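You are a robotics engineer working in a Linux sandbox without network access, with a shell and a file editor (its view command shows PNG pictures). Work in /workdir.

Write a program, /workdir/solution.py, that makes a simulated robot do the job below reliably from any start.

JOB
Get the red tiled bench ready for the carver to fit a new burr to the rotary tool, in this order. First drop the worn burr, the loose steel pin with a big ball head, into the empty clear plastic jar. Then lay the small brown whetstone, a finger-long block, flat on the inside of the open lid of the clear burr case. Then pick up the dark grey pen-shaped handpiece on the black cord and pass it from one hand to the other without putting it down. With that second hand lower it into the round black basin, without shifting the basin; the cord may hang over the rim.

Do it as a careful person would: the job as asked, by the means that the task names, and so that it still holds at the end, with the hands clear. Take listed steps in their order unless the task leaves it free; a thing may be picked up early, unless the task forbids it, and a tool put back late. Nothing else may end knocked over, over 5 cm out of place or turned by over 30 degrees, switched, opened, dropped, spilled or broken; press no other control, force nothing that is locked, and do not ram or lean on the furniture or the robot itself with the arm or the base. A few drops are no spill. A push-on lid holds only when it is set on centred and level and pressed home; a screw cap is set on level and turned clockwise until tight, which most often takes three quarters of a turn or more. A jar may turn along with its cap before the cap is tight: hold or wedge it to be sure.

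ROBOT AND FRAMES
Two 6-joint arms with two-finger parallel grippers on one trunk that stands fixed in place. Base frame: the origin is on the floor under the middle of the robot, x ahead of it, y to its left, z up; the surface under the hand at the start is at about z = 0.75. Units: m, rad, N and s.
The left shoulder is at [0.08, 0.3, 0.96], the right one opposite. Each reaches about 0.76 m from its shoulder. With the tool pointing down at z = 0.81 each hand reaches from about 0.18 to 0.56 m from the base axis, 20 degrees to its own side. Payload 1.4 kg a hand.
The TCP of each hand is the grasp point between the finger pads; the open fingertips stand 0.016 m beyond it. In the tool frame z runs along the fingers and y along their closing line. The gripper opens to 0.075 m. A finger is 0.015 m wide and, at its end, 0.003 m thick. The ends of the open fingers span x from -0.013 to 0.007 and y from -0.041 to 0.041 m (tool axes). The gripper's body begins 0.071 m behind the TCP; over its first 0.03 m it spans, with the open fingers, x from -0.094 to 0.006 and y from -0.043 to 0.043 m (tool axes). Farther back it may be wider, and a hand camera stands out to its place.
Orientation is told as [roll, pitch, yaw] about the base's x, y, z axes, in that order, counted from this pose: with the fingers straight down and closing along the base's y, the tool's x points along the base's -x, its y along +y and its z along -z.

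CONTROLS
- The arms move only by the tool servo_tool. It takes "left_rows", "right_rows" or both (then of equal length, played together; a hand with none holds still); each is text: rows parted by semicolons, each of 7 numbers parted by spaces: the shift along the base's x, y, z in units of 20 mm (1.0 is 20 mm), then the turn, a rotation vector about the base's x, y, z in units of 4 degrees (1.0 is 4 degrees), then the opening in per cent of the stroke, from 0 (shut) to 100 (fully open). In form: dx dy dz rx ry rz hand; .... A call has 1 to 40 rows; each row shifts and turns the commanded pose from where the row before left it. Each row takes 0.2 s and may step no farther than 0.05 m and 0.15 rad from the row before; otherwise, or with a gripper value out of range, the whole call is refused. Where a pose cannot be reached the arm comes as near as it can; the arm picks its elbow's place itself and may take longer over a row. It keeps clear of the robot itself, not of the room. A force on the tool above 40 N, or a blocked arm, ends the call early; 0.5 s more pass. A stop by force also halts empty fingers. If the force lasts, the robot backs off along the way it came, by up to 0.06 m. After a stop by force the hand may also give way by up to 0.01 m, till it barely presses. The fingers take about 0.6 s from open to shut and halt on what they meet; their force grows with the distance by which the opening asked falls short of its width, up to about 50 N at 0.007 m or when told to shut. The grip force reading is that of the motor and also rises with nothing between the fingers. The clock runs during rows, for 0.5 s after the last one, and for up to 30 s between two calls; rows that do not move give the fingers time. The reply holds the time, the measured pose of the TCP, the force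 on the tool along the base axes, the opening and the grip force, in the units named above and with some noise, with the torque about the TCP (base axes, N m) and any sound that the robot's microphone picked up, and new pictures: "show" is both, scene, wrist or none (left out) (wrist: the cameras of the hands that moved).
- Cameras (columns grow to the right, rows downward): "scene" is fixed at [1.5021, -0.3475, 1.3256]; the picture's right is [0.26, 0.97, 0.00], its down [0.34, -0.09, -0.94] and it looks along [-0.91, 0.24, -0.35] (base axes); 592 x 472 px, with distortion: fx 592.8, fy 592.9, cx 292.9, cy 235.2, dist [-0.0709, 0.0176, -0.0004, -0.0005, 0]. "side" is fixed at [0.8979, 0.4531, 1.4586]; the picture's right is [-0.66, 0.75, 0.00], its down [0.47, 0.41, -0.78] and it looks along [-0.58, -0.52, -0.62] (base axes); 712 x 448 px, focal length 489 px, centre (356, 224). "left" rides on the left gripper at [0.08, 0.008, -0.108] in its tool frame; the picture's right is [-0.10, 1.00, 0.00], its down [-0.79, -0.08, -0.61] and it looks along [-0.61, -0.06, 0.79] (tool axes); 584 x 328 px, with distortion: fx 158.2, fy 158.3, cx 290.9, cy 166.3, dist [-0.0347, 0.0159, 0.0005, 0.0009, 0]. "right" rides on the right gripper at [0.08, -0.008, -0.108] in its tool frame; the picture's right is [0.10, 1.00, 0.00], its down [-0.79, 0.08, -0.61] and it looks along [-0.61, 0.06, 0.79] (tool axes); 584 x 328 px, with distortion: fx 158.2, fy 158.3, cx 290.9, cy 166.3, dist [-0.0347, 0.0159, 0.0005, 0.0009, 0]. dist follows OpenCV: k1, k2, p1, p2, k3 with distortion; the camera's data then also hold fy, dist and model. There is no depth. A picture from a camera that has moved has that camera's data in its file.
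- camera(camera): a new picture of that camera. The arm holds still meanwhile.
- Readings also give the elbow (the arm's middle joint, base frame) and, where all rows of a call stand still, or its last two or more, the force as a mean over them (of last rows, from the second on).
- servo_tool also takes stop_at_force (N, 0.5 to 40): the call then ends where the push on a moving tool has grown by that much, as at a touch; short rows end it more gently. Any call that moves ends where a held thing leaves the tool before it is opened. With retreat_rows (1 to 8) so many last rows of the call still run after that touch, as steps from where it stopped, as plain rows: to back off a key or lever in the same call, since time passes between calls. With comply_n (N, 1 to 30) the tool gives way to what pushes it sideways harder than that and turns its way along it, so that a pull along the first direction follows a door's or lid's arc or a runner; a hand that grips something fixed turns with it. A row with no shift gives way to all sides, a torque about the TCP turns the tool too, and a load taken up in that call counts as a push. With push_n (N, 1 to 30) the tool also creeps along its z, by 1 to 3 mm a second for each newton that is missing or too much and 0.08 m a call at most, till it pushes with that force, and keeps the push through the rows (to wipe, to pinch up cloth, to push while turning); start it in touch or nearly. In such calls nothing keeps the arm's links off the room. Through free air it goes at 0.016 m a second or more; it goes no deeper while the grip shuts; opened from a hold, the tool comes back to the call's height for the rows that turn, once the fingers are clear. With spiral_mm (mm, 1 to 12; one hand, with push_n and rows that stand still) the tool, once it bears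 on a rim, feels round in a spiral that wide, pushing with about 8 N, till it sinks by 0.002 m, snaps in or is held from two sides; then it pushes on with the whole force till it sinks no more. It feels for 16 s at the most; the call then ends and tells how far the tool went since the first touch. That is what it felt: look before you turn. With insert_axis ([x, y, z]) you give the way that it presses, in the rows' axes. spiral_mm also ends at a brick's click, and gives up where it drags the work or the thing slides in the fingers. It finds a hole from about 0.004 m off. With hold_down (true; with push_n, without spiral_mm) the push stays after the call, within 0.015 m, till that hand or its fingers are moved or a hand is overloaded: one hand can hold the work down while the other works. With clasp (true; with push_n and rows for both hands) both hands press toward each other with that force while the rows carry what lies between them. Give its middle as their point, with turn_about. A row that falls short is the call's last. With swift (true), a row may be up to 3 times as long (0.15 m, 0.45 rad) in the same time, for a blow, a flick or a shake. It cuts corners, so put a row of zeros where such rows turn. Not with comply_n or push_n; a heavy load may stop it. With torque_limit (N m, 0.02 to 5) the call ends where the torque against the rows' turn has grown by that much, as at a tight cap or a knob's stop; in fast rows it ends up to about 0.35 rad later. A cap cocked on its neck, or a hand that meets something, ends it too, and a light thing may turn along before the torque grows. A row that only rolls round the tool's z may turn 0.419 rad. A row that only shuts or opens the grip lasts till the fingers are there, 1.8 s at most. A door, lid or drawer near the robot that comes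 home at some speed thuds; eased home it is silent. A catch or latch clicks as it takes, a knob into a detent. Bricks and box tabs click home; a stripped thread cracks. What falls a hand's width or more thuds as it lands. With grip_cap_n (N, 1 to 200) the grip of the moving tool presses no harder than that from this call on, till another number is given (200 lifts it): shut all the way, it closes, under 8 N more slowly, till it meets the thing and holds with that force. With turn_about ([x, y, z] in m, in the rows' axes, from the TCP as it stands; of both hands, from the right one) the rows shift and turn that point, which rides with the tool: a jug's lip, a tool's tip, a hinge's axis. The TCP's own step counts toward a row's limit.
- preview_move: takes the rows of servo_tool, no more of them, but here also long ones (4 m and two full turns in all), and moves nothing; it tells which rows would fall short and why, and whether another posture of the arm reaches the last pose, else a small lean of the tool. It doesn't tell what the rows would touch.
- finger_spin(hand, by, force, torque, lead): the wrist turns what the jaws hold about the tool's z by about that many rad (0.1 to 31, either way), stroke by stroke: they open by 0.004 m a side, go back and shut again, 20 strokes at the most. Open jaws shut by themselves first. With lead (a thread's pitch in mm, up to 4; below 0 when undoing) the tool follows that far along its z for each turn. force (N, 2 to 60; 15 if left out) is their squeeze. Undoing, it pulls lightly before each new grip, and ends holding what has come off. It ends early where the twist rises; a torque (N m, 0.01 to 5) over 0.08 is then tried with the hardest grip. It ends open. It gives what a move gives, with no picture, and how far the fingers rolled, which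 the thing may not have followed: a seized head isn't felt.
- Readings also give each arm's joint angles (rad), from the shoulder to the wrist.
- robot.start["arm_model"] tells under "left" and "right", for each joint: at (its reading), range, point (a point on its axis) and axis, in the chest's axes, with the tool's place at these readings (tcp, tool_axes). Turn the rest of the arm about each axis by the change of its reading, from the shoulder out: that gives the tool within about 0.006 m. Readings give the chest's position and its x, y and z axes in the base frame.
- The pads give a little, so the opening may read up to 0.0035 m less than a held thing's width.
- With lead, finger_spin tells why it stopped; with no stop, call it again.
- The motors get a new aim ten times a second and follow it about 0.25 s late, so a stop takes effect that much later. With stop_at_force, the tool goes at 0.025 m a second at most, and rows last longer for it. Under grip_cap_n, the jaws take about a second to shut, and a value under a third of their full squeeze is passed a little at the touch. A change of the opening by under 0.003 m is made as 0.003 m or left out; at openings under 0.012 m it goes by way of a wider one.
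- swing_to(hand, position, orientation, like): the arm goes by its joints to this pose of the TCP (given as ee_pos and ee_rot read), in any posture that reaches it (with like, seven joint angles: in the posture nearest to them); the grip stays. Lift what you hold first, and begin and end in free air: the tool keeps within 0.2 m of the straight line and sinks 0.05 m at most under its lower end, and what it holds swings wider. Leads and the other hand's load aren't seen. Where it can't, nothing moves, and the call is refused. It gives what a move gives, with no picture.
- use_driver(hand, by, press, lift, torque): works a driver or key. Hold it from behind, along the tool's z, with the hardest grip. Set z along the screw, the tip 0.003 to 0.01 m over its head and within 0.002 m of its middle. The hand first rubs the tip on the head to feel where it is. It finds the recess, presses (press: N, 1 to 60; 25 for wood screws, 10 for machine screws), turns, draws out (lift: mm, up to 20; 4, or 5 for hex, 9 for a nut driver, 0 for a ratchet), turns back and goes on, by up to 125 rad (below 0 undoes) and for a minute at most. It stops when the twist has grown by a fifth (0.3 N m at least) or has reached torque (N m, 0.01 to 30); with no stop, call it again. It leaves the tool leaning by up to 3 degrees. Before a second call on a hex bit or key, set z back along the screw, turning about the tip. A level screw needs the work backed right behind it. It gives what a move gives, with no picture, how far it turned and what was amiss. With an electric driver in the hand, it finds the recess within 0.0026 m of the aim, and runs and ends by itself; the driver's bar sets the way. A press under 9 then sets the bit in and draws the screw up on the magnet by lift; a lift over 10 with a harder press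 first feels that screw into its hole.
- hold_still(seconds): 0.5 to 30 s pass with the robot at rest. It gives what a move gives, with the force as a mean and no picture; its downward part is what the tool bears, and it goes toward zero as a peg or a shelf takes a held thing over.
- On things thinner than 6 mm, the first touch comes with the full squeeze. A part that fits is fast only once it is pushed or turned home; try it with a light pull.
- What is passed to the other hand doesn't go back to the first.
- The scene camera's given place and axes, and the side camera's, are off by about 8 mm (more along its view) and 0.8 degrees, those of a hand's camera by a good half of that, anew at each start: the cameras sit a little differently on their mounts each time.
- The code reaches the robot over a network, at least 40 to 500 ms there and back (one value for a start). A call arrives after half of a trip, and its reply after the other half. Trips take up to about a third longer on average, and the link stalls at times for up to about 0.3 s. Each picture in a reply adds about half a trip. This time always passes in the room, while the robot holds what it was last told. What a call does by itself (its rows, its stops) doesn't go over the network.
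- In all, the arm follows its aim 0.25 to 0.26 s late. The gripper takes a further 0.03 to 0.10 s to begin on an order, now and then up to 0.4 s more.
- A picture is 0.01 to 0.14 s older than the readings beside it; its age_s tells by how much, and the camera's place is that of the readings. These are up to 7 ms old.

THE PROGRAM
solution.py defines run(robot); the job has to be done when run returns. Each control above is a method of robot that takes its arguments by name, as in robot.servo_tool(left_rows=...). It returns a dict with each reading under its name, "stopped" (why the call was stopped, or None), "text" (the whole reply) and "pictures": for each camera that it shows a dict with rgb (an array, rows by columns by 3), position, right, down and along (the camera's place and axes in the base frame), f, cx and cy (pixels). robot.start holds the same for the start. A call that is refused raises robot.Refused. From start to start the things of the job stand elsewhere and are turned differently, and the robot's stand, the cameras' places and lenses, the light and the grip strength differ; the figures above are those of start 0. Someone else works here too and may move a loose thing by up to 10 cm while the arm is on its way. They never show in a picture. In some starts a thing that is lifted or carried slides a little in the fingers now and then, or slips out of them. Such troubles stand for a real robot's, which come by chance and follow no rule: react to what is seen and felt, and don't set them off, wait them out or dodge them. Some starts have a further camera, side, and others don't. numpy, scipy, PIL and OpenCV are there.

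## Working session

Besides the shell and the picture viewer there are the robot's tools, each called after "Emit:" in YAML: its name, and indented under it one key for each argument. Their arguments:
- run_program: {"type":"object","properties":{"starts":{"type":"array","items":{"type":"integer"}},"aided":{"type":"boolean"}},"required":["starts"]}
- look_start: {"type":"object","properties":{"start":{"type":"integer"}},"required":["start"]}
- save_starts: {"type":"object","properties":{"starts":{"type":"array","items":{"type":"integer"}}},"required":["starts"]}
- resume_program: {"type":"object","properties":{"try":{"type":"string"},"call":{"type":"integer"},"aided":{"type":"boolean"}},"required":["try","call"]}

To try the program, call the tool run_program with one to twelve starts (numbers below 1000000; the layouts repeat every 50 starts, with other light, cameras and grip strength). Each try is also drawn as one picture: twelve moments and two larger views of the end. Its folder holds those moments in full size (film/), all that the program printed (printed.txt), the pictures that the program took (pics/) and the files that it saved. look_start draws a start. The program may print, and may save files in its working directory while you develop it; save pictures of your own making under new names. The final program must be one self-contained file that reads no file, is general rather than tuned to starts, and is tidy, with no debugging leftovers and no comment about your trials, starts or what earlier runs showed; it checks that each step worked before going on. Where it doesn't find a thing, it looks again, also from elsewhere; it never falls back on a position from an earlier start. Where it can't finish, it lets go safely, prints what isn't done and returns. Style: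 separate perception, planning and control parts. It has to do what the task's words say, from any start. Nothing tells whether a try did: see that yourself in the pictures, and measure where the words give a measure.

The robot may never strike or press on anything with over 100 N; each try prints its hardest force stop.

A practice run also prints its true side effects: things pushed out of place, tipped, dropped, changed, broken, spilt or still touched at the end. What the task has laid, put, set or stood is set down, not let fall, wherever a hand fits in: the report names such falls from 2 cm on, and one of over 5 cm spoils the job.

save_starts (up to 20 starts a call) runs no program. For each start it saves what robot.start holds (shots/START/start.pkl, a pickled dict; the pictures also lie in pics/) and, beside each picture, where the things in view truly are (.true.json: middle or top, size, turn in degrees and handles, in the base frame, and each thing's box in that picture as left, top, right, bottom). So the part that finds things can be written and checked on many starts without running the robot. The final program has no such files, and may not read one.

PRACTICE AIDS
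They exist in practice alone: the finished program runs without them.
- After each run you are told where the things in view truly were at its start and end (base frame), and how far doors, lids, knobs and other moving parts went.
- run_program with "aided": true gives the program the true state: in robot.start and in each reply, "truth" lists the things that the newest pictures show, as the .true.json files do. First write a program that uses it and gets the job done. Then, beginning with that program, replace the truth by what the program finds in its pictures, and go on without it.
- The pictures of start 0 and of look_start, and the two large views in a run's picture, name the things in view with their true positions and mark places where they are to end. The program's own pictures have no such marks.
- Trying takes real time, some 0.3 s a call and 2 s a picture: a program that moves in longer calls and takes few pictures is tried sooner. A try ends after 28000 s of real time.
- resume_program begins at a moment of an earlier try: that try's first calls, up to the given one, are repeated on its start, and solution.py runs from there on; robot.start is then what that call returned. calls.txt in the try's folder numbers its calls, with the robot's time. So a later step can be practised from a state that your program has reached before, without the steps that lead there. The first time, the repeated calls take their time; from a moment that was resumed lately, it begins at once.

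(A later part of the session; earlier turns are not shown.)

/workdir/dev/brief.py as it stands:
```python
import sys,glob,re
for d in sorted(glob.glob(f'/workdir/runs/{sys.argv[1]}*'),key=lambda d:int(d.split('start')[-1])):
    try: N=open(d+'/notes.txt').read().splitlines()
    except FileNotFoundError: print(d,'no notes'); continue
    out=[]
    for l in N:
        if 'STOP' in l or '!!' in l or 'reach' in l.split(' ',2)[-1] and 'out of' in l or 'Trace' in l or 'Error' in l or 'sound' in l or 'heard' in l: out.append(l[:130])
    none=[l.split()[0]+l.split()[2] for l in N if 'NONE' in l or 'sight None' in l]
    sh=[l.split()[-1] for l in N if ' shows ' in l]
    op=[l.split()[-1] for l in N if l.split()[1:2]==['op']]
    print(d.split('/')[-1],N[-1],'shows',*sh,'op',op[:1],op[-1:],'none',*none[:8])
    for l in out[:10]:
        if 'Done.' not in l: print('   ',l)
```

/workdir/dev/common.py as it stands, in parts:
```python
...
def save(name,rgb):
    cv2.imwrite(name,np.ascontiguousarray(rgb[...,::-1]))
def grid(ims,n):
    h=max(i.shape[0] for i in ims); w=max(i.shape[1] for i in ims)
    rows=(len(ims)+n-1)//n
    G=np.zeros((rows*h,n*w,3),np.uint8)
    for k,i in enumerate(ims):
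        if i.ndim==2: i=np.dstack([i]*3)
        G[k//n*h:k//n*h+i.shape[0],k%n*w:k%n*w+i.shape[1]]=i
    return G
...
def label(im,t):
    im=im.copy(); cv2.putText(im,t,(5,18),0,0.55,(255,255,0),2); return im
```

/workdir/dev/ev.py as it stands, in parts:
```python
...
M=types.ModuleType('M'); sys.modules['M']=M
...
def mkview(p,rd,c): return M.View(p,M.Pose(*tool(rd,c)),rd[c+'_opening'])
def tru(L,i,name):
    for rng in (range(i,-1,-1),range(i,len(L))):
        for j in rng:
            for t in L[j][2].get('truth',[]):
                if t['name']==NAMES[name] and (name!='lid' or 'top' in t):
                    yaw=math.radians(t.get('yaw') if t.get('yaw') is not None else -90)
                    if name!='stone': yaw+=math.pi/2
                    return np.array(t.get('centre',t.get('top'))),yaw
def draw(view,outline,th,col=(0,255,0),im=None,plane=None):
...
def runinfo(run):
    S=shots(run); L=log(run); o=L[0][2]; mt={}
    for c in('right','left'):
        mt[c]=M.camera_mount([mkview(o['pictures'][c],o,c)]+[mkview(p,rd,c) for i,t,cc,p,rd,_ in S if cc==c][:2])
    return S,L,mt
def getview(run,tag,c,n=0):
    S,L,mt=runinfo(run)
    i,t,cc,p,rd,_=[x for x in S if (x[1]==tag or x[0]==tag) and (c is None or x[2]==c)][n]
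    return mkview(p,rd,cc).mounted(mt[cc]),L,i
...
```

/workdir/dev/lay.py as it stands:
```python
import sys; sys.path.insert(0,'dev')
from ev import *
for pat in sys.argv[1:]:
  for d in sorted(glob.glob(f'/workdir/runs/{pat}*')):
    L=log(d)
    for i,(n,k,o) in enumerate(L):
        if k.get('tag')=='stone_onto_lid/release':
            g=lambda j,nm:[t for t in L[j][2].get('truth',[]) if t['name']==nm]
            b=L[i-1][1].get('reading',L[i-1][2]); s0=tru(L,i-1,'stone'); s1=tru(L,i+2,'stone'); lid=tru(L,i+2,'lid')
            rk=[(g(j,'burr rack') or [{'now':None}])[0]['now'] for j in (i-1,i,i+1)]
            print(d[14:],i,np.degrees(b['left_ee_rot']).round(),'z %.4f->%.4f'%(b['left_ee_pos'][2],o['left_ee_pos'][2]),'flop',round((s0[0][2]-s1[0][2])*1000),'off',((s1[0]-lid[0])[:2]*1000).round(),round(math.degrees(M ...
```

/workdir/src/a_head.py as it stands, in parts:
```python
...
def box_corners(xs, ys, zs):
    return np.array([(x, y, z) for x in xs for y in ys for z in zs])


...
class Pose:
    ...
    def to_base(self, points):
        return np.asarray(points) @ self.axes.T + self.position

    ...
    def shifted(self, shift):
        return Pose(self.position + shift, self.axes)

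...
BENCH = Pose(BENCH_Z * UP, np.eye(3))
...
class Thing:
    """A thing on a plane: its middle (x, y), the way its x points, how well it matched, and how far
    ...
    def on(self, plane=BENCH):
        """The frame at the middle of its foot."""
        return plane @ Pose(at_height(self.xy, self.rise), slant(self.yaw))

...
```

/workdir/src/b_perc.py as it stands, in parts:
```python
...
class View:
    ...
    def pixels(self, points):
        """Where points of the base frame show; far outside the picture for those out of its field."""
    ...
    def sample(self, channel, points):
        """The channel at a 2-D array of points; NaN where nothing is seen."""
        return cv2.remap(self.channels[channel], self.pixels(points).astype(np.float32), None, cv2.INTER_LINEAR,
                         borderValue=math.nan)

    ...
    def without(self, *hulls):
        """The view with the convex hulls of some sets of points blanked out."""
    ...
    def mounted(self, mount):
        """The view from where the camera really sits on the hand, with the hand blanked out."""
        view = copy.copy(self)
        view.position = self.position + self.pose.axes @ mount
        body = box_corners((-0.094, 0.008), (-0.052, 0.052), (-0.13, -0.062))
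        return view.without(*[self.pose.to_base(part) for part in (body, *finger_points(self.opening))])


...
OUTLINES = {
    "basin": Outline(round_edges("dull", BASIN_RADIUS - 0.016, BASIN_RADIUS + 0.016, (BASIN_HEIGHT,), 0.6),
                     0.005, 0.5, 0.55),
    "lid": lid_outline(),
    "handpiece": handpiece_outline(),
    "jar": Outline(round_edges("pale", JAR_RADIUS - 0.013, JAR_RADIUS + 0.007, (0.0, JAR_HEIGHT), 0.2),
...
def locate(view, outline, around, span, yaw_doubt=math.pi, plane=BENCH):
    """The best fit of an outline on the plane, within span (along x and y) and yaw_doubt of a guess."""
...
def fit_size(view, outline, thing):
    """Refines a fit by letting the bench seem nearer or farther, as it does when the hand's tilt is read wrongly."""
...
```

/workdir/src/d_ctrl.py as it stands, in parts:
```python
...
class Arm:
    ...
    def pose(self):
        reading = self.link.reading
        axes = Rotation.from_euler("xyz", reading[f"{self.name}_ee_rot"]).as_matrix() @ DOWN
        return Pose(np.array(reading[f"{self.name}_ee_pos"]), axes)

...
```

Emit:
run_program:
  starts: [7,14,15,33,19,20,21,23]
  aided: true

```text
start 7: the program ran to its end; ended at 270 s after 151 calls; force stops 0; side effects: none; picture: runs/012_start7/film.png
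truly, at the start (base frame, m): round burr middle [0.456, -0.12, 0.753], turned -90.0 degrees; plastic jar top [0.55, -0.3, 0.753], turned -90.0 degrees; small whetstone middle [0.485, 0.372, 0.757], turned 88.0 degrees; burr case lid top [0.563, 0.28, 0.754], turned -90.0 degrees; rotary handpiece middle [0.59, -0.16, 0.763], turned -90.0 degrees; black rubber basin top [0.57, 0.07, 0.754], turned -90.0 degrees; plastic jar middle [0.55, -0.3, 0.797], turned -90.0 degrees; collet ring middle [0.591, -0.16, 0.763], turned to 0.0 degrees (shut 0.0, open 60.0); handpiece rest middle [0.71, -0.4, 0.765], turned -90.0 degrees; handpiece cord middle [0.746, -0.237, 0.757]; black rubber basin middle [0.57, 0.07, 0.786], turned -90.0 degrees
truly, at the end (base frame, m): round burr middle [0.545, -0.297, 0.757], turned 110.0 degrees; plastic jar top [0.55, -0.3, 0.753], turned -90.0 degrees; small whetstone middle [0.56, 0.28, 0.761], turned 87.0 degrees; burr case lid top [0.561, 0.28, 0.754], turned -90.0 degrees; rotary handpiece middle [0.571, 0.078, 0.785], turned -40.0 degrees; black rubber basin top [0.57, 0.07, 0.754], turned -90.0 degrees; plastic jar middle [0.55, -0.3, 0.797], turned -90.0 degrees; burr case lid middle [0.561, 0.28, 0.753], turned to 180.0 degrees (shut 0.0, open 180.0); glue bottle middle [0.5, 0.5, 0.799], turned -90.0 degrees; burr rack middle [0.628, 0.28, 0.762], turned to 38.6 degrees (shut 0.0, open 75.0); needle burr middle [0.64, 0.317, 0.771], turned -91.0 degrees; needle burr middle [0.642, 0.288, 0.772], turned -90.0 degrees; flame burr middle [0.639, 0.306, 0.77], turned -91.0 degrees; ball burr middle [0.637, 0.294, 0.769], turned -90.0 degrees; flame burr middle [0.638, 0.277, 0.77], turned -90.0 degrees; cone burr middle [0.638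, 0.283, 0.77], turned -90.0 degrees
truly, parts that move: collet ring turns from 0 (shut) to 60 (open) degrees: 0 at the start, 0 to 0 on the way, 0 at the end; burr case lid turns from 0 (shut) to 180 (open) degrees: 180 at the start, 180 to 180 on the way, 180 at the end; burr rack turns from 0 (shut) to 75 (open) degrees: 38.7 at the start, 38.6 to 38.7 on the way, 38.6 at the end; power switch turns from -14 (shut) to 14 (open) degrees: -14 at the start, -14 to -14 on the way, -14 at the end; direction switch slides from 0 (shut) to 16 (open) mm: 0 at the start, 0 to 0 on the way, 0 at the end; burr case lid turns from 0 (shut) to 180 (open) degrees: 180 at the start, 180 to 180 on the way, 180 at the end; burr case lid turns from 0 (shut) to 180 (open) degrees: 180 at the start, 180 to 180 on the way, 180 at the end
Done.

start 14: the program ran to its end; ended at 237 s after 148 calls; force stops 0; side effects: none; picture: runs/012_start14/film.png
truly, at the start (base frame, m): round burr middle [0.356, -0.17, 0.753], turned -90.0 degrees; plastic jar top [0.45, -0.35, 0.753], turned -90.0 degrees; small whetstone middle [0.266, 0.208, 0.757], turned 164.0 degrees; burr case lid top [0.463, 0.23, 0.754], turned -90.0 degrees; rotary handpiece middle [0.49, -0.21, 0.763], turned -90.0 degrees; black rubber basin top [0.47, 0.02, 0.754], turned -90.0 degrees; glue bottle middle [0.4, 0.45, 0.799], turned -90.0 degrees; burr case lid middle [0.463, 0.23, 0.753], turned to 180.0 degrees (shut 0.0, open 180.0); plastic jar middle [0.45, -0.35, 0.797], turned -90.0 degrees; collet ring middle [0.491, -0.21, 0.763], turned to 0.0 degrees (shut 0.0, open 60.0); burr rack middle [0.53, 0.23, 0.762], turned to 38.7 degrees (shut 0.0, open 75.0); drum burr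 middle [0.543, 0.221, 0.772], turned -90.0 degrees; burr case middle [0.54, 0.23, 0.756], turned -90.0 degrees; needle burr middle [0.543, 0.181, 0.772], turned -90.0 degrees; black rubber basin middle [0.47, 0.02, 0.786], turned -90.0 degrees; marking scriber middle [0.33, 0.533, 0.759], turned -90.0 degrees
truly, at the end (base frame, m): round burr middle [0.448, -0.35, 0.757], turned -90.0 degrees; plastic jar top [0.45, -0.35, 0.753], turned -90.0 degrees; small whetstone middle [0.459, 0.237, 0.761], turned 92.0 degrees; burr case lid top [0.462, 0.23, 0.754], turned -90.0 degrees; rotary handpiece middle [0.475, 0.024, 0.784], turned -19.0 degrees; black rubber basin top [0.47, 0.02, 0.754], turned -90.0 degrees; plastic jar middle [0.45, -0.35, 0.797], turned -90.0 degrees; glue bottle middle [0.4, 0.45, 0.799], turned -90.0 degrees; burr case lid middle [0.461, 0.23, 0.753], turned to 180.0 degrees (shut 0.0, open 180.0); needle burr middle [0.54, 0.268, 0.771], turned -90.0 degrees; ball burr middle [0.54, 0.274, 0.771], turned -89.0 degrees; drum burr middle [0.542, 0.28, 0.772], turned -89.0 degrees; flame burr middle [0.539, 0.256, 0.77], turned -90.0 degrees; cone burr middle [0.542, 0.262, 0.772], turned -90.0 degrees; drum burr middle [0.538, 0.251, 0.77], turned -90.0 degrees; ball burr middle [0.538, 0.245, 0.769], turned -90.0 degrees
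truly, parts that move: burr case lid turns from 0 (shut) to 180 (open) degrees: 180 at the start, 180 to 180 on the way, 180 at the end; collet ring turns from 0 (shut) to 60 (open) degrees: 0 at the start, 0 to 0 on the way, 0 at the end; burr rack turns from 0 (shut) to 75 (open) degrees: 38.7 at the start, 38.6 to 38.7 on the way, 38.6 at the end; burr case lid turns from 0 (shut) to 180 (open) degrees: 180 at the start, 180 to 180 on the way, 180 at the end; power switch turns from -14 (shut) to 14 (open) degrees: -14 at the start, -14 to -14 on the way, -14 at the end; direction switch slides from 0 (shut) to 16 (open) mm: 0 at the start, 0 to 0 on the way, 0 at the end
Done.

start 15: the program ran to its end; ended at 337 s after 186 calls; force stops 0; side effects: none; picture: runs/012_start15/film.png
truly, at the start (base frame, m): round burr middle [0.406, -0.12, 0.753], turned -90.0 degrees; plastic jar top [0.5, -0.3, 0.753], turned -90.0 degrees; small whetstone middle [0.408, 0.358, 0.757], turned 106.0 degrees; burr case lid top [0.513, 0.28, 0.754], turned -90.0 degrees; rotary handpiece middle [0.54, -0.16, 0.763], turned -90.0 degrees; black rubber basin top [0.52, 0.07, 0.754], turned -90.0 degrees; plastic jar middle [0.5, -0.3, 0.797], turned -90.0 degrees; collet ring middle [0.541, -0.16, 0.763], turned to 0.0 degrees (shut 0.0, open 60.0); handpiece rest middle [0.66, -0.4, 0.765], turned -90.0 degrees; handpiece cord middle [0.696, -0.237, 0.757]; black rubber basin middle [0.52, 0.07, 0.786], turned -90.0 degrees; burr case lid middle [0.513, 0.28, 0.753], turned to 180.0 degrees (shut 0.0, open 180.0); pale stick offcut middle [0.786, -0.158, 0.756], turned -68.0 degrees
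truly, at the end (base frame, m): round burr middle [0.495, -0.3, 0.757], turned -92.0 degrees; plastic jar top [0.5, -0.3, 0.753], turned -90.0 degrees; small whetstone middle [0.509, 0.274, 0.761], turned -89.0 degrees; burr case lid top [0.513, 0.28, 0.754], turned -90.0 degrees; rotary handpiece middle [0.524, 0.076, 0.785], turned 12.0 degrees; black rubber basin top [0.52, 0.07, 0.754], turned -90.0 degrees; plastic jar middle [0.5, -0.3, 0.797], turned -90.0 degrees; burr case lid middle [0.513, 0.28, 0.753], turned to 180.0 degrees (shut 0.0, open 180.0); glue bottle middle [0.45, 0.5, 0.799], turned -90.0 degrees; burr rack middle [0.58, 0.28, 0.762], turned to 37.5 degrees (shut 0.0, open 75.0); needle burr middle [0.591, 0.318, 0.77], turned -90.0 degrees; needle burr middle [0.593, 0.289, 0.772], turned -90.0 degrees; flame burr middle [0.59, 0.306, 0.77], turned -90.0 degrees; ball burr middle [0.589, 0.295, 0.769], turned -90.0 degrees; drum burr middle [0.59, 0.3, 0.769], turned -90.0 degrees; flame burr middle [0.59, 0.277, 0.77], turned -90.0 degrees
truly, parts that move: collet ring turns from 0 (shut) to 60 (open) degrees: 0 at the start, 0 to 0 on the way, 0 at the end; burr case lid turns from 0 (shut) to 180 (open) degrees: 180 at the start, 180 to 180 on the way, 180 at the end; burr rack turns from 0 (shut) to 75 (open) degrees: 38.7 at the start, 37.5 to 38.7 on the way, 37.5 at the end; burr case lid turns from 0 (shut) to 180 (open) degrees: 180 at the start, 180 to 180 on the way, 180 at the end; power switch turns from -14 (shut) to 14 (open) degrees: -14 at the start, -14 to -14 on the way, -14 at the end; direction switch slides from 0 (shut) to 16 (open) mm: 0 at the start, 0 to 0 on the way, 0 at the end
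Setback in laying the whetstone on the lid: the left arm stopped: stopped in row 12 (left hand): the held thing left the tool; the commanded pose is now the measured one.
Done.

start 33: the program ran to its end; ended at 270 s after 173 calls; force stops 0; side effects: none; picture: runs/012_start33/film.png
truly, at the start (base frame, m): round burr middle [0.356, -0.17, 0.753], turned -90.0 degrees; plastic jar top [0.45, -0.35, 0.753], turned -90.0 degrees; small whetstone middle [0.269, 0.319, 0.757], turned -148.0 degrees; burr case lid top [0.463, 0.23, 0.754], turned -90.0 degrees; rotary handpiece middle [0.49, -0.21, 0.763], turned -90.0 degrees; black rubber basin top [0.47, 0.02, 0.754], turned -90.0 degrees; plastic jar middle [0.45, -0.35, 0.797], turned -90.0 degrees; burr case lid middle [0.463, 0.23, 0.753], turned to 180.0 degrees (shut 0.0, open 180.0); collet ring middle [0.491, -0.21, 0.763], turned to 0.0 degrees (shut 0.0, open 60.0); glue bottle middle [0.4, 0.45, 0.799], turned -90.0 degrees; needle burr middle [0.541, 0.268, 0.771], turned -90.0 degrees; ball burr middle [0.541, 0.274, 0.771], turned -90.0 degrees; drum burr middle [0.543, 0.279, 0.772], turned -90.0 degrees; flame burr middle [0.54, 0.256, 0.77], turned -90.0 degrees; cone burr middle [0.543, 0.262, 0.772], turned -90.0 degrees; drum burr middle [0.54, 0.25, 0.77], turned -90.0 degrees
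truly, at the end (base frame, m): round burr middle [0.445, -0.353, 0.757], turned -93.0 degrees; plastic jar top [0.45, -0.35, 0.753], turned -90.0 degrees; small whetstone middle [0.462, 0.233, 0.761], turned -89.0 degrees; burr case lid top [0.463, 0.23, 0.754], turned -90.0 degrees; rotary handpiece middle [0.474, 0.013, 0.785], turned -40.0 degrees; black rubber basin top [0.47, 0.02, 0.754], turned -90.0 degrees; plastic jar middle [0.45, -0.35, 0.797], turned -90.0 degrees; glue bottle middle [0.4, 0.45, 0.799], turned -90.0 degrees; burr case lid middle [0.463, 0.23, 0.753], turned to 180.0 degrees (shut 0.0, open 180.0); needle burr middle [0.541, 0.268, 0.771], turned -90.0 degrees; ball burr middle [0.541, 0.273, 0.771], turned -90.0 degrees; drum burr middle [0.543, 0.279, 0.772], turned -90.0 degrees; flame burr middle [0.54, 0.256, 0.77], turned -90.0 degrees; cone burr middle [0.543, 0.262, 0.772], turned -90.0 degrees; drum burr middle [0.54, 0.25, 0.77], turned -90.0 degrees; ball burr middle [0.539, 0.244, 0.769], turned -90.0 degrees
truly, parts that move: burr case lid turns from 0 (shut) to 180 (open) degrees: 180 at the start, 180 to 180 on the way, 180 at the end; collet ring turns from 0 (shut) to 60 (open) degrees: 0 at the start, 0 to 0 on the way, 0 at the end; burr rack turns from 0 (shut) to 75 (open) degrees: 38.7 at the start, 38.6 to 38.7 on the way, 38.6 at the end; burr case lid turns from 0 (shut) to 180 (open) degrees: 180 at the start, 180 to 180 on the way, 180 at the end; power switch turns from -14 (shut) to 14 (open) degrees: -14 at the start, -14 to -14 on the way, -14 at the end; direction switch slides from 0 (shut) to 16 (open) mm: 0 at the start, 0 to 0 on the way, 0 at the end
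Setback in laying the whetstone on the lid: the looks at the lid don't agree.
Done.

start 19: the program ran to its end; ended at 243 s after 156 calls; force stops 0; side effects: none; picture: runs/012_start19/film.png
truly, at the start (base frame, m): round burr middle [0.456, -0.17, 0.753], turned -90.0 degrees; plastic jar top [0.55, -0.35, 0.753], turned -90.0 degrees; small whetstone middle [0.405, 0.081, 0.757], turned -34.0 degrees; burr case lid top [0.563, 0.23, 0.754], turned -90.0 degrees; rotary handpiece middle [0.59, -0.21, 0.763], turned -90.0 degrees; black rubber basin top [0.57, 0.02, 0.754], turned -90.0 degrees; glue bottle middle [0.5, 0.45, 0.799], turned -90.0 degrees; burr case lid middle [0.563, 0.23, 0.753], turned to 180.0 degrees (shut 0.0, open 180.0); marking scriber middle [0.43, 0.533, 0.759], turned -90.0 degrees; plastic jar middle [0.55, -0.35, 0.797], turned -90.0 degrees; needle burr middle [0.641, 0.268, 0.771], turned -90.0 degrees; ball burr middle [0.641, 0.273, 0.771], turned -90.0 degrees; burr rack middle [0.63, 0.23, 0.762], turned to 38.7 degrees (shut 0.0, open 75.0); flame burr middle [0.64, 0.256, 0.77], turned -90.0 degrees; drum burr middle [0.643, 0.279, 0.772], turned -90.0 degrees; cone burr middle [0.643, 0.262, 0.772], turned -90.0 degrees
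truly, at the end (base frame, m): round burr middle [0.542, -0.347, 0.757], turned -70.0 degrees; plastic jar top [0.548, -0.351, 0.753], turned -90.0 degrees; small whetstone middle [0.56, 0.229, 0.761], turned -92.0 degrees; burr case lid top [0.563, 0.23, 0.754], turned -90.0 degrees; rotary handpiece middle [0.569, 0.024, 0.784], turned -44.0 degrees; black rubber basin top [0.57, 0.02, 0.754], turned -90.0 degrees; plastic jar middle [0.548, -0.351, 0.797], turned -90.0 degrees; glue bottle middle [0.5, 0.45, 0.799], turned -90.0 degrees; burr case lid middle [0.563, 0.23, 0.753], turned to 180.0 degrees (shut 0.0, open 180.0); marking scriber middle [0.43, 0.533, 0.759], turned -90.0 degrees; needle burr middle [0.641, 0.268, 0.771], turned -90.0 degrees; burr rack middle [0.63, 0.23, 0.762], turned to 38.7 degrees (shut 0.0, open 75.0); ball burr middle [0.641, 0.273, 0.771], turned -90.0 degrees; flame burr middle [0.64, 0.256, 0.77], turned -90.0 degrees; drum burr middle [0.643, 0.279, 0.772], turned -90.0 degrees; drum burr middle [0.64, 0.25, 0.77], turned -90.0 degrees
truly, parts that move: burr case lid turns from 0 (shut) to 180 (open) degrees: 180 at the start, 180 to 180 on the way, 180 at the end; burr rack turns from 0 (shut) to 75 (open) degrees: 38.7 at the start, 38.7 to 38.7 on the way, 38.7 at the end; collet ring turns from 0 (shut) to 60 (open) degrees: 0 at the start, 0 to 0 on the way, 0 at the end; power switch turns from -14 (shut) to 14 (open) degrees: -14 at the start, -14 to -14 on the way, -14 at the end; direction switch slides from 0 (shut) to 16 (open) mm: 0 at the start, 0 to 0 on the way, 0 at the end
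Done.

start 20: the program ran to its end; ended at 292 s after 207 calls; force stops 0; side effects: none; picture: runs/012_start20/film.png
truly, at the start (base frame, m): round burr middle [0.406, -0.12, 0.753], turned -90.0 degrees; plastic jar top [0.5, -0.3, 0.753], turned -90.0 degrees; small whetstone middle [0.375, 0.321, 0.757], turned 171.0 degrees; burr case lid top [0.513, 0.28, 0.754], turned -90.0 degrees; rotary handpiece middle [0.54, -0.16, 0.763], turned -90.0 degrees; black rubber basin top [0.52, 0.07, 0.754], turned -90.0 degrees; plastic jar middle [0.5, -0.3, 0.797], turned -90.0 degrees; burr case lid middle [0.513, 0.28, 0.753], turned to 180.0 degrees (shut 0.0, open 180.0); burr rack middle [0.58, 0.28, 0.762], turned to 38.7 degrees (shut 0.0, open 75.0); drum burr middle [0.59, 0.3, 0.77], turned -90.0 degrees; cone burr middle [0.593, 0.312, 0.772], turned -90.0 degrees; ball burr middle [0.591, 0.324, 0.771], turned -90.0 degrees; drum burr middle [0.593, 0.329, 0.772], turned -90.0 degrees; drum burr middle [0.593, 0.271, 0.772], turned -90.0 degrees; flame burr middle [0.593, 0.248, 0.772], turned -90.0 degrees; glue bottle middle [0.45, 0.5, 0.799], turned -90.0 degrees
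truly, at the end (base frame, m): round burr middle [0.497, -0.3, 0.757], turned -87.0 degrees; plastic jar top [0.5, -0.3, 0.753], turned -90.0 degrees; small whetstone middle [0.507, 0.275, 0.761], turned 85.0 degrees; burr case lid top [0.513, 0.28, 0.754], turned -90.0 degrees; rotary handpiece middle [0.535, 0.064, 0.786], turned -42.0 degrees; black rubber basin top [0.52, 0.07, 0.754], turned -90.0 degrees; plastic jar middle [0.5, -0.3, 0.797], turned -90.0 degrees; burr case lid middle [0.513, 0.28, 0.753], turned to 180.0 degrees (shut 0.0, open 180.0); glue bottle middle [0.45, 0.5, 0.799], turned -90.0 degrees; burr rack middle [0.58, 0.28, 0.762], turned to 38.0 degrees (shut 0.0, open 75.0); needle burr middle [0.591, 0.318, 0.771], turned -90.0 degrees; needle burr middle [0.593, 0.289, 0.772], turned -90.0 degrees; flame burr middle [0.59, 0.306, 0.77], turned -90.0 degrees; ball burr middle [0.589, 0.295, 0.769], turned -90.0 degrees; drum burr middle [0.59, 0.3, 0.769], turned -90.0 degrees; flame burr middle [0.59, 0.277, 0.77], turned -90.0 degrees
truly, parts that move: burr case lid turns from 0 (shut) to 180 (open) degrees: 180 at the start, 180 to 180 on the way, 180 at the end; burr rack turns from 0 (shut) to 75 (open) degrees: 38.7 at the start, 38 to 38.7 on the way, 38 at the end; collet ring turns from 0 (shut) to 60 (open) degrees: 0 at the start, 0 to 0 on the way, 0 at the end; burr case lid turns from 0 (shut) to 180 (open) degrees: 180 at the start, 180 to 180 on the way, 180 at the end; power switch turns from -14 (shut) to 14 (open) degrees: -14 at the start, -14 to -14 on the way, -14 at the end; direction switch slides from 0 (shut) to 16 (open) mm: 0 at the start, 0 to 0 on the way, 0 at the end
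Setback in laying the whetstone on the lid: the looks at the lid don't agree.
Setback in laying the whetstone on the lid: the looks at the lid don't agree.
Setback in laying the whetstone on the lid: the looks at the lid don't agree.
Done.

start 21: the program ran to its end; ended at 280 s after 172 calls; force stops 0; side effects: none; picture: runs/012_start21/film.png
truly, at the start (base frame, m): round burr middle [0.406, -0.12, 0.753], turned -90.0 degrees; plastic jar top [0.5, -0.3, 0.753], turned -90.0 degrees; small whetstone middle [0.329, 0.11, 0.757], turned 61.0 degrees; burr case lid top [0.513, 0.28, 0.754], turned -90.0 degrees; rotary handpiece middle [0.54, -0.16, 0.763], turned -90.0 degrees; black rubber basin top [0.52, 0.07, 0.754], turned -90.0 degrees; burr case lid middle [0.513, 0.28, 0.753], turned to 180.0 degrees (shut 0.0, open 180.0); glue bottle middle [0.45, 0.5, 0.799], turned -90.0 degrees; plastic jar middle [0.5, -0.3, 0.797], turned -90.0 degrees; burr rack middle [0.58, 0.28, 0.762], turned to 38.7 degrees (shut 0.0, open 75.0); drum burr middle [0.593, 0.329, 0.772], turned -90.0 degrees; burr case middle [0.59, 0.28, 0.756], turned -90.0 degrees; black rubber basin middle [0.52, 0.07, 0.786], turned -90.0 degrees; marking scriber middle [0.38, 0.583, 0.759], turned -90.0 degrees
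truly, at the end (base frame, m): round burr middle [0.494, -0.302, 0.757], turned -81.0 degrees; plastic jar top [0.5, -0.3, 0.753], turned -90.0 degrees; small whetstone middle [0.511, 0.27, 0.761], turned -92.0 degrees; burr case lid top [0.515, 0.279, 0.754], turned -90.0 degrees; rotary handpiece middle [0.528, 0.071, 0.786], turned -15.0 degrees; black rubber basin top [0.52, 0.07, 0.754], turned -90.0 degrees; plastic jar middle [0.5, -0.3, 0.797], turned -90.0 degrees; burr case lid middle [0.515, 0.279, 0.753], turned to 180.0 degrees (shut 0.0, open 180.0); glue bottle middle [0.45, 0.5, 0.799], turned -90.0 degrees; burr rack middle [0.582, 0.279, 0.762], turned to 38.5 degrees (shut 0.0, open 75.0); needle burr middle [0.593, 0.317, 0.771], turned -90.0 degrees; needle burr middle [0.595, 0.288, 0.772], turned -90.0 degrees; flame burr middle [0.592, 0.305, 0.77], turned -89.0 degrees; ball burr middle [0.591, 0.294, 0.769], turned -90.0 degrees; drum burr middle [0.592, 0.299, 0.77], turned -90.0 degrees; cone burr middle [0.592, 0.282, 0.77], turned -90.0 degrees
truly, parts that move: burr case lid turns from 0 (shut) to 180 (open) degrees: 180 at the start, 180 to 180 on the way, 180 at the end; burr rack turns from 0 (shut) to 75 (open) degrees: 38.7 at the start, 38.5 to 38.7 on the way, 38.5 at the end; collet ring turns from 0 (shut) to 60 (open) degrees: 0 at the start, 0 to 0 on the way, 0 at the end; burr case lid turns from 0 (shut) to 180 (open) degrees: 180 at the start, 180 to 180 on the way, 180 at the end; power switch turns from -14 (shut) to 14 (open) degrees: -14 at the start, -14 to -14 on the way, -14 at the end; direction switch slides from 0 (shut) to 16 (open) mm: 0 at the start, 0 to 0 on the way, 0 at the end
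Done.

start 23: the program ran to its end; ended at 296 s after 168 calls; force stops 0; side effects: none; picture: runs/012_start23/film.png
truly, at the start (base frame, m): round burr middle [0.456, -0.12, 0.753], turned -90.0 degrees; plastic jar top [0.55, -0.3, 0.753], turned -90.0 degrees; small whetstone middle [0.475, 0.26, 0.757], turned -92.0 degrees; burr case lid top [0.563, 0.28, 0.754], turned -90.0 degrees; rotary handpiece middle [0.59, -0.16, 0.763], turned -90.0 degrees; black rubber basin top [0.57, 0.07, 0.754], turned -90.0 degrees; plastic jar middle [0.55, -0.3, 0.797], turned -90.0 degrees; collet ring middle [0.591, -0.16, 0.763], turned to 0.0 degrees (shut 0.0, open 60.0); handpiece rest middle [0.71, -0.4, 0.765], turned -90.0 degrees; handpiece cord middle [0.746, -0.237, 0.757]; black rubber basin middle [0.57, 0.07, 0.786], turned -90.0 degrees
truly, at the end (base frame, m): round burr middle [0.545, -0.302, 0.757], turned -85.0 degrees; plastic jar top [0.55, -0.3, 0.753], turned -90.0 degrees; small whetstone middle [0.559, 0.277, 0.761], turned -92.0 degrees; burr case lid top [0.563, 0.28, 0.754], turned -90.0 degrees; rotary handpiece middle [0.574, 0.072, 0.785], turned -10.0 degrees; black rubber basin top [0.57, 0.07, 0.754], turned -90.0 degrees; plastic jar middle [0.55, -0.3, 0.797], turned -90.0 degrees; burr case lid middle [0.562, 0.28, 0.753], turned to 180.0 degrees (shut 0.0, open 180.0); glue bottle middle [0.5, 0.5, 0.799], turned -90.0 degrees; burr rack middle [0.629, 0.28, 0.762], turned to 38.6 degrees (shut 0.0, open 75.0); needle burr middle [0.641, 0.318, 0.771], turned -90.0 degrees; needle burr middle [0.643, 0.289, 0.772], turned -90.0 degrees; flame burr middle [0.64, 0.306, 0.77], turned -90.0 degrees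; ball burr middle [0.639, 0.294, 0.769], turned -90.0 degrees; flame burr middle [0.64, 0.277, 0.77], turned -90.0 degrees; cone burr middle [0.639, 0.283, 0.77], turned -90.0 degrees
truly, parts that move: collet ring turns from 0 (shut) to 60 (open) degrees: 0 at the start, 0 to 0 on the way, 0 at the end; power switch turns from -14 (shut) to 14 (open) degrees: -14 at the start, -14 to -14 on the way, -14 at the end; burr case lid turns from 0 (shut) to 180 (open) degrees: 180 at the start, 180 to 180 on the way, 180 at the end; burr rack turns from 0 (shut) to 75 (open) degrees: 38.7 at the start, 38.6 to 38.7 on the way, 38.6 at the end; direction switch slides from 0 (shut) to 16 (open) mm: 0 at the start, 0 to 0 on the way, 0 at the end; burr case lid turns from 0 (shut) to 180 (open) degrees: 180 at the start, 180 to 180 on the way, 180 at the end
Done.
```

```bash
cd /workdir; python dev/brief.py 012; python dev/lay.py 012; grep -h "lid\|slid" runs/012_start20/notes.txt | cut -c1-110 | sed -n 2,24p;  grep -h "lid\|slid" runs/012_start33/notes.txt | cut -c1-110 | sed -n 4,20p
```

```text
012_start7 time 269.9 calls 152 shows 1.0 False:0.34 True:0.92 0.99 op ['0.0283'] ['0.0221'] none
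012_start14 time 236.5 calls 149 shows 1.0 False:0.35 True:0.99 0.99 op ['0.0281'] ['0.0218'] none
012_start15 time 336.6 calls 187 shows 1.0 False:0.34 False:0.33 True:0.98 1.0 op ['0.0281'] ['0.0199'] none
    74 STOP stone_onto_lid/home_in/approach stopped in row 12 (left hand): the held thing left the tool; the commanded pose is now the
    74 !! Setback in laying the whetstone on the lid: the left arm stopped: stopped in row 12 (left hand): the held thing left the too
012_start19 time 243.1 calls 157 shows 1.0 False:0.44 True:0.98 1.0 op ['0.0283'] ['0.0227'] none
012_start20 time 291.7 calls 208 shows 1.0 False:0.34 True:0.93 0.99 op ['0.0281'] ['0.0215'] none 52stone
    85 !! Setback in laying the whetstone on the lid: the looks at the lid don't agree.
    101 !! Setback in laying the whetstone on the lid: the looks at the lid don't agree.
    117 !! Setback in laying the whetstone on the lid: the looks at the lid don't agree.
012_start21 time 279.6 calls 173 shows 0.99 False:0.32 True:0.95 0.99 op ['0.0282'] ['0.0226'] none 12burr
012_start23 time 296.2 calls 169 shows 1.0 False:0.32 True:0.98 1.0 op ['0.0282'] ['0.0213'] none 12jar
012_start33 time 270.4 calls 174 shows 1.0 False:0.33 True:0.96 0.98 op ['0.0281'] ['0.0223'] none
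    81 !! Setback in laying the whetstone on the lid: the looks at the lid don't agree.
012_start14 82 [  1.  -0. -89.] z 0.7699->0.7701 flop 1 off [-3.  7.] 2 [38.7, 38.6, 38.6] F 3.9
012_start15 121 [  0. -12. -92.] z 0.7785->0.7779 flop 2 off [-4. -6.] 1 [38.7, 37.5, 37.5] F 3.3
012_start19 88 [  1. -28. -94.] z 0.7701->0.7704 flop 0 off [-3. -1.] -2 [38.7, 38.7, 38.7] F 2.7
012_start20 141 [  1. -12. -94.] z 0.7805->0.7759 flop 0 off [-6. -5.] -5 [38.7, 38.0, 38.0] F 3.2
012_start21 107 [  1. -32. -94.] z 0.7723->0.7729 flop 1 off [-4. -9.] -2 [38.6, 38.6, 38.5] F 4.3
012_start23 107 [ -0. -12.  89.] z 0.7703->0.7701 flop 0 off [-4. -3.] -2 [38.7, 38.6, 38.6] F 2.5
012_start33 105 [-0.  0. 94.] z 0.7774->0.7715 flop 0 off [-1.  3.] 1 [38.6, 38.6, 38.6] F 5.3
012_start7 85 [ -0. -12.  83.] z 0.7699->0.7704 flop 0 off [-1.  0.] -3 [38.7, 38.6, 38.6] F 2.8
32 slid burr [ 3.  0. 15.] by -4.6 op 0.0015
36 slid burr [ 3.  0. 15.] by -0.3 op 0.0015
40 slid burr [ 3.  0. 15.] by unseen op 0.0015
47 track lid find/spot [0.523 0.273] 2 s=0.93 rise=0 err=[10. -7.] 2
48 shows lid [-26.  24.] 34 False:0.34
73 slid stone [ 1. -0. 16.] by -1.4 op 0.0274
75 slid stone [ 2. -0. 16.] by -0.2 op 0.0274
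75 track lid home_in/look_past_load [0.515 0.263] 32 s=0.60 rise=0 err=[  2. -17.] 32
77 slid stone [ 1. -0. 16.] by 0.1 op 0.0274
77 track lid home_in/look_past_load [0.51  0.274] 1 s=0.77 rise=0 err=[-3. -6.] 1
79 slid stone [ 2. -0. 16.] by -0.6 op 0.0274
79 track lid home_in/look_past_load [0.516 0.258] 36 s=0.62 rise=0 err=[  3. -22.] 36
81 slid stone [ 1. -0. 16.] by 0.7 op 0.0274
81 track lid home_in/look_past_load [0.51  0.275] 2 s=0.89 rise=0 err=[-3. -5.] 2
83 slid stone [ 2. -0. 16.] by -0.9 op 0.0274
83 track lid home_in/look_past_load [0.516 0.258] 33 s=0.58 rise=0 err=[  3. -22.] 33
85 slid stone [ 1. -0. 16.] by 0.9 op 0.0274
85 track lid home_in/look_past_load [0.511 0.275] 2 s=0.84 rise=0 err=[-2. -5.] 2
85 !! Setback in laying the whetstone on the lid: the looks at the lid don't agree.
91 slid stone [ 6. -0. 15.] by -4.3 op 0.027
91 track lid home_in/look_past_load [0.517 0.26 ] 33 s=0.62 rise=0 err=[  4. -20.] 33
93 slid stone [ 6. -0. 15.] by -0.2 op 0.027
93 track lid home_in/look_past_load [0.511 0.275] 2 s=0.81 rise=0 err=[-2. -5.] 2
42 slid burr [ 3. -0. 16.] by 0.2 op 0.0017
49 track lid find/spot [0.459 0.222] 2 s=0.96 rise=0 err=[-4. -8.] 2
50 shows lid [-23.  23.] 32 False:0.33
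69 slid stone [-2. -0. 16.] by 2.5 op 0.027
71 slid stone [-2. -0. 16.] by -0.1 op 0.027
71 track lid home_in/look_past_load [0.461 0.213] 28 s=0.62 rise=0 err=[ -2. -17.] 28
73 slid stone [-2. -0. 16.] by -0.7 op 0.027
73 track lid home_in/look_past_load [0.454 0.228] 2 s=0.78 rise=0 err=[-9. -2.] 2
75 slid stone [-1. -0. 16.] by -0.7 op 0.027
75 track lid home_in/look_past_load [0.464 0.232] 4 s=0.64 rise=0 err=[1. 2.] 4
77 slid stone [-1. -0. 16.] by 0.3 op 0.027
77 track lid home_in/look_past_load [0.462 0.214] 35 s=0.63 rise=0 err=[ -1. -16.] 35
79 slid stone [-1. -0. 16.] by -0.6 op 0.027
79 track lid home_in/look_past_load [0.454 0.228] 2 s=0.78 rise=0 err=[-9. -2.] 2
81 slid stone [-1. -0. 16.] by 0.4 op 0.027
81 track lid home_in/look_past_load [0.462 0.215] 33 s=0.62 rise=0 err=[ -1. -15.] 33
81 !! Setback in laying the whetstone on the lid: the looks at the lid don't agree.
```

```bash
cd /workdir; cat > dev/t1.py <<'E'
from ev import *
ims=[]
for run,c,th in (('012_start20',75,(0.515,0.263,32)),('012_start20',77,(0.51,0.274,1)),('012_start20',81,(0.51,0.275,2)),('012_start33',71,(0.461,0.213,28)),('012_start33',73,(0.454,0.228,2)),('012_start33',75,(0.464,0.232,4))):
    v,L,i=getview(run,c,None)
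    im=draw(v,M.OUTLINES['lid'],M.Thing(np.array(th[:2]),math.radians(th[2])))
    ims.append(label(im,f'{run} {c}'))
save('/tmp/a.png',grid(ims,3))
E
python dev/t1.py
```

```text
(no output)
```

View /tmp/a.png

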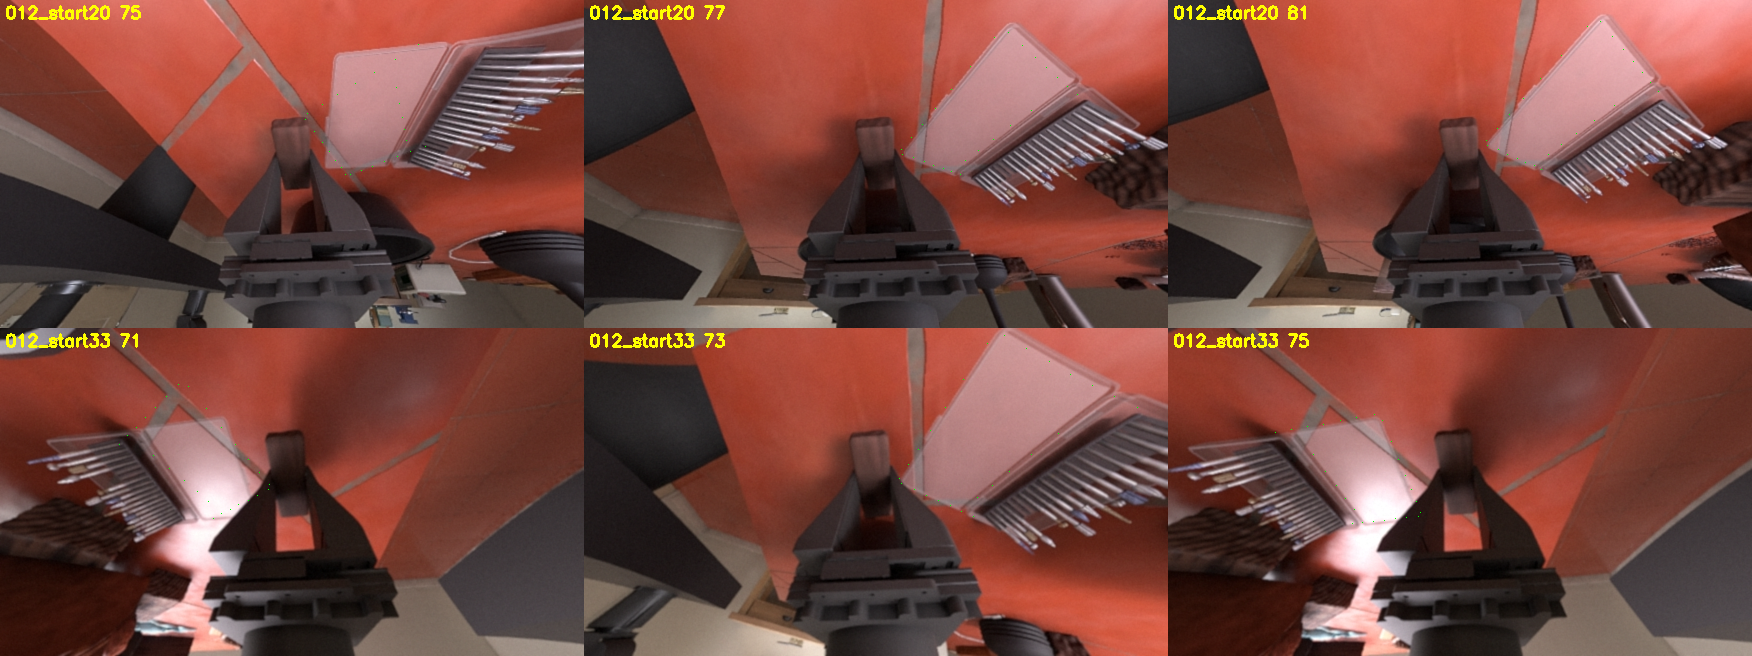

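```bash
cd /workdir; cat > dev/t_lid.py <<'E'
from ev import *
import glob,os
from multiprocessing import Pool
def job(run):
    out=[]
    S,L,mt=runinfo(run); n=0
    for i,t,cc,p,rd,_ in S:
        if not t.endswith('stone_onto_lid/home_in/look_past_load'): continue
        n+=1
        if n>3: break
        v=mkview(p,rd,cc).mounted(mt[cc]); c,yaw=tru(L,i,'lid')
        v=v.without(v.pose.to_base(M.box_corners((-0.04,0.04),(-0.014,0.014),(-0.005,0.02))))
        o=M.OUTLINES['lid']; g=M.Thing(c[:2],yaw)
        a=M.locate(v,o,g,0.024,0.2); b=M.locate(v,o,g,0.024,0.7)
        fits=[M.locate(v,o,a,0.03,0.15,M.BENCH.shifted(r*M.UP)) for r in np.linspace(-0.025,0.025,7)]
        f=M.fit_size(v,o,a)
        out.append(f'{run} {i} near {a.score:.2f} {((a.xy-c[:2])*1000).round()} wide {b.score:.2f} {math.degrees(b.yaw):.0f} rises {np.round([x.score for x in fits],2)} size {f.score:.2f} {((f.xy-c[:2])*1000).round()} {math.degrees(f.yaw):.0f}')
    return out
if __name__=='__main__':
    runs=[os.path.basename(d) for d in sorted(glob.glob('/workdir/runs/*')) if os.path.basename(d)[:3] in sys.argv[1:]]
    with Pool(2) as P: print(*sum(P.map(job,runs),[]),sep='\n')
E
python dev/t_lid.py 011 012
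```

```text
011_start14 152 near 1.00 [-5.  9.] wide 1.00 1 rises [0.64 0.73 0.97 0.99 0.99 0.75 0.68] size 0.99 [-5. 11.] 1
011_start15 74 near 0.66 [-12. -22.] wide 0.66 15 rises [0.6  0.75 0.77 0.67 0.7  0.68 0.61] size 0.79 [-4. -8.] -4
011_start15 76 near 0.53 [ -1. -28.] wide 0.53 13 rises [0.51 0.52 0.52 0.54 0.57 0.53 0.53] size 0.59 [ -8. -14.] -7
011_start15 78 near 0.94 [-3. -9.] wide 0.94 -3 rises [0.54 0.61 0.85 0.93 0.8  0.64 0.63] size 0.93 [-3. -8.] -3
011_start16 74 near 0.75 [-2. -1.] wide 0.75 -2 rises [0.52 0.54 0.66 0.73 0.66 0.54 0.61] size 0.73 [-3. -1.] -1
011_start17 90 near 0.75 [-3. -7.] wide 0.75 -1 rises [0.51 0.61 0.78 0.73 0.56 0.6  0.62] size 0.78 [0. 1.] -4
011_start17 92 near 0.72 [-2. -7.] wide 0.72 -1 rises [0.5  0.59 0.72 0.69 0.58 0.62 0.61] size 0.71 [-1. -0.] -2
011_start18 72 near 0.77 [2. 1.] wide 0.77 4 rises [0.57 0.59 0.74 0.77 0.67 0.59 0.63] size 0.77 [2. 2.] 4
011_start18 74 near 0.77 [3. 3.] wide 0.77 3 rises [0.61 0.58 0.76 0.77 0.68 0.61 0.64] size 0.77 [4. 5.] 3
012_start14 67 near 0.94 [-3.  8.] wide 0.94 0 rises [0.62 0.66 0.92 0.93 0.93 0.74 0.66] size 0.94 [-3.  8.] 0
012_start14 69 near 0.89 [-2.  8.] wide 0.89 1 rises [0.59 0.6  0.87 0.89 0.85 0.7  0.64] size 0.89 [-2.  7.] 1
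012_start15 73 near 0.68 [ -2. -18.] wide 0.68 21 rises [0.58 0.76 0.64 0.68 0.7  0.63 0.57] size 0.77 [-4. -8.] -3
012_start15 107 near 0.68 [ -7. -14.] wide 0.68 -0 rises [0.6  0.74 0.78 0.67 0.59 0.6  0.63] size 0.79 [-1. -5.] -5
012_start15 109 near 0.96 [-3. -6.] wide 0.96 -2 rises [0.6  0.65 0.91 0.97 0.93 0.7  0.64] size 0.98 [-3. -5.] -2
012_start19 76 near 0.99 [-2. -1.] wide 0.99 -4 rises [0.54 0.6  0.82 0.99 0.99 0.72 0.57] size 0.99 [-3.  4.] -4
012_start20 75 near 0.60 [-2.  1.] wide 0.60 -1 rises [0.56 0.56 0.56 0.62 0.84 0.89 0.86] size 0.86 [-4.  8.] -1
012_start20 77 near 0.77 [-3. -6.] wide 0.77 0 rises [0.56 0.57 0.6  0.76 0.88 0.89 0.72] size 0.87 [-8. -4.] 1
012_start20 79 near 0.59 [-0.  2.] wide 0.60 32 rises [0.56 0.57 0.58 0.62 0.8  0.91 0.83] size 0.88 [-6.  9.] -2
012_start21 93 near 0.61 [ 3. -6.] wide 0.60 -22 rises [0.56 0.58 0.56 0.61 0.88 0.9  0.73] size 0.91 [-1.  4.] -7
012_start23 94 near 0.71 [-2. -5.] wide 0.71 -1 rises [0.52 0.6  0.72 0.72 0.56 0.61 0.62] size 0.72 [-1. -1.] -1
012_start33 71 near 0.63 [ 0. -1.] wide 0.62 32 rises [0.51 0.57 0.62 0.62 0.57 0.5  0.52] size 0.62 [-2. -4.] 3
012_start33 73 near 0.79 [-8. -2.] wide 0.79 3 rises [0.52 0.57 0.6  0.83 0.81 0.66 0.61] size 0.83 [-9. -2.] 2
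012_start33 75 near 0.65 [1. 2.] wide 0.65 4 rises [0.5  0.57 0.63 0.63 0.57 0.54 0.53] size 0.63 [-0.  0.] 3
012_start7 70 near 0.67 [ -6. -13.] wide 0.67 -5 rises [0.55 0.53 0.63 0.67 0.54 0.54 0.55] size 0.67 [ -6. -12.] -5
012_start7 72 near 0.65 [ -5. -12.] wide 0.65 -7 rises [0.51 0.53 0.6  0.63 0.52 0.56 0.57] size 0.63 [ -5. -11.] -6
```

```bash
cd /workdir; cat > dev/t1.py <<'E'
from ev import *
ims=[]
def edgefits(v,o,F):
    r=[]
    for e in o.edges:
        a,b=(np.min([v.sample(e.channel,F.to_base(np.c_[P,np.full(len(P),z)])[None])[0] for z in e.levels],axis=0) for P in(e.inner,e.outer))
        r.append((round(float(np.nan_to_num(np.tanh((a-b+e.bias)/e.contrast),nan=0.3).mean()),2),int(np.isnan(a-b).sum())))
    return r
for run,c in (('011_start15',76),('011_start16',74),('011_start17',92),('012_start23',94),('012_start7',72),('012_start33',71)):
    v,L,i=getview(run,c,None); cc,yaw=tru(L,i,'lid')
    v=v.without(v.pose.to_base(M.box_corners((-0.04,0.04),(-0.014,0.014),(-0.005,0.02))))
    o=M.OUTLINES['lid']; a=M.locate(v,o,M.Thing(cc[:2],yaw),0.024,0.2)
    print(run,c,edgefits(v,o,a.on()))
    im=v.picture['rgb'].copy()
    P=v.pixels(a.on().to_base(np.array([(-.037,-.058,.004),(-.037,.058,.004),(.037,.058,.004),(.037,-.058,.004)])))
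    cv2.polylines(im,[P.round().astype(np.int32)],True,(0,255,0),1)
    ims.append(label(im,f'{run} {c}'))
save('/tmp/a.png',grid(ims,3))
E
python dev/t1.py
```

```text
011_start15 76 [(0.43, 0), (0.27, 0), (0.46, 0), (0.99, 0)]
011_start16 74 [(0.7, 2), (0.8, 0), (0.5, 1), (1.0, 0)]
011_start17 92 [(0.65, 2), (0.74, 0), (0.49, 2), (1.0, 0)]
012_start23 94 [(0.74, 1), (0.75, 0), (0.49, 1), (1.0, 0)]
012_start7 72 [(0.69, 2), (0.78, 0), (0.21, 2), (1.0, 0)]
012_start33 71 [(0.64, 3), (0.78, 0), (0.34, 3), (1.0, 0)]
```

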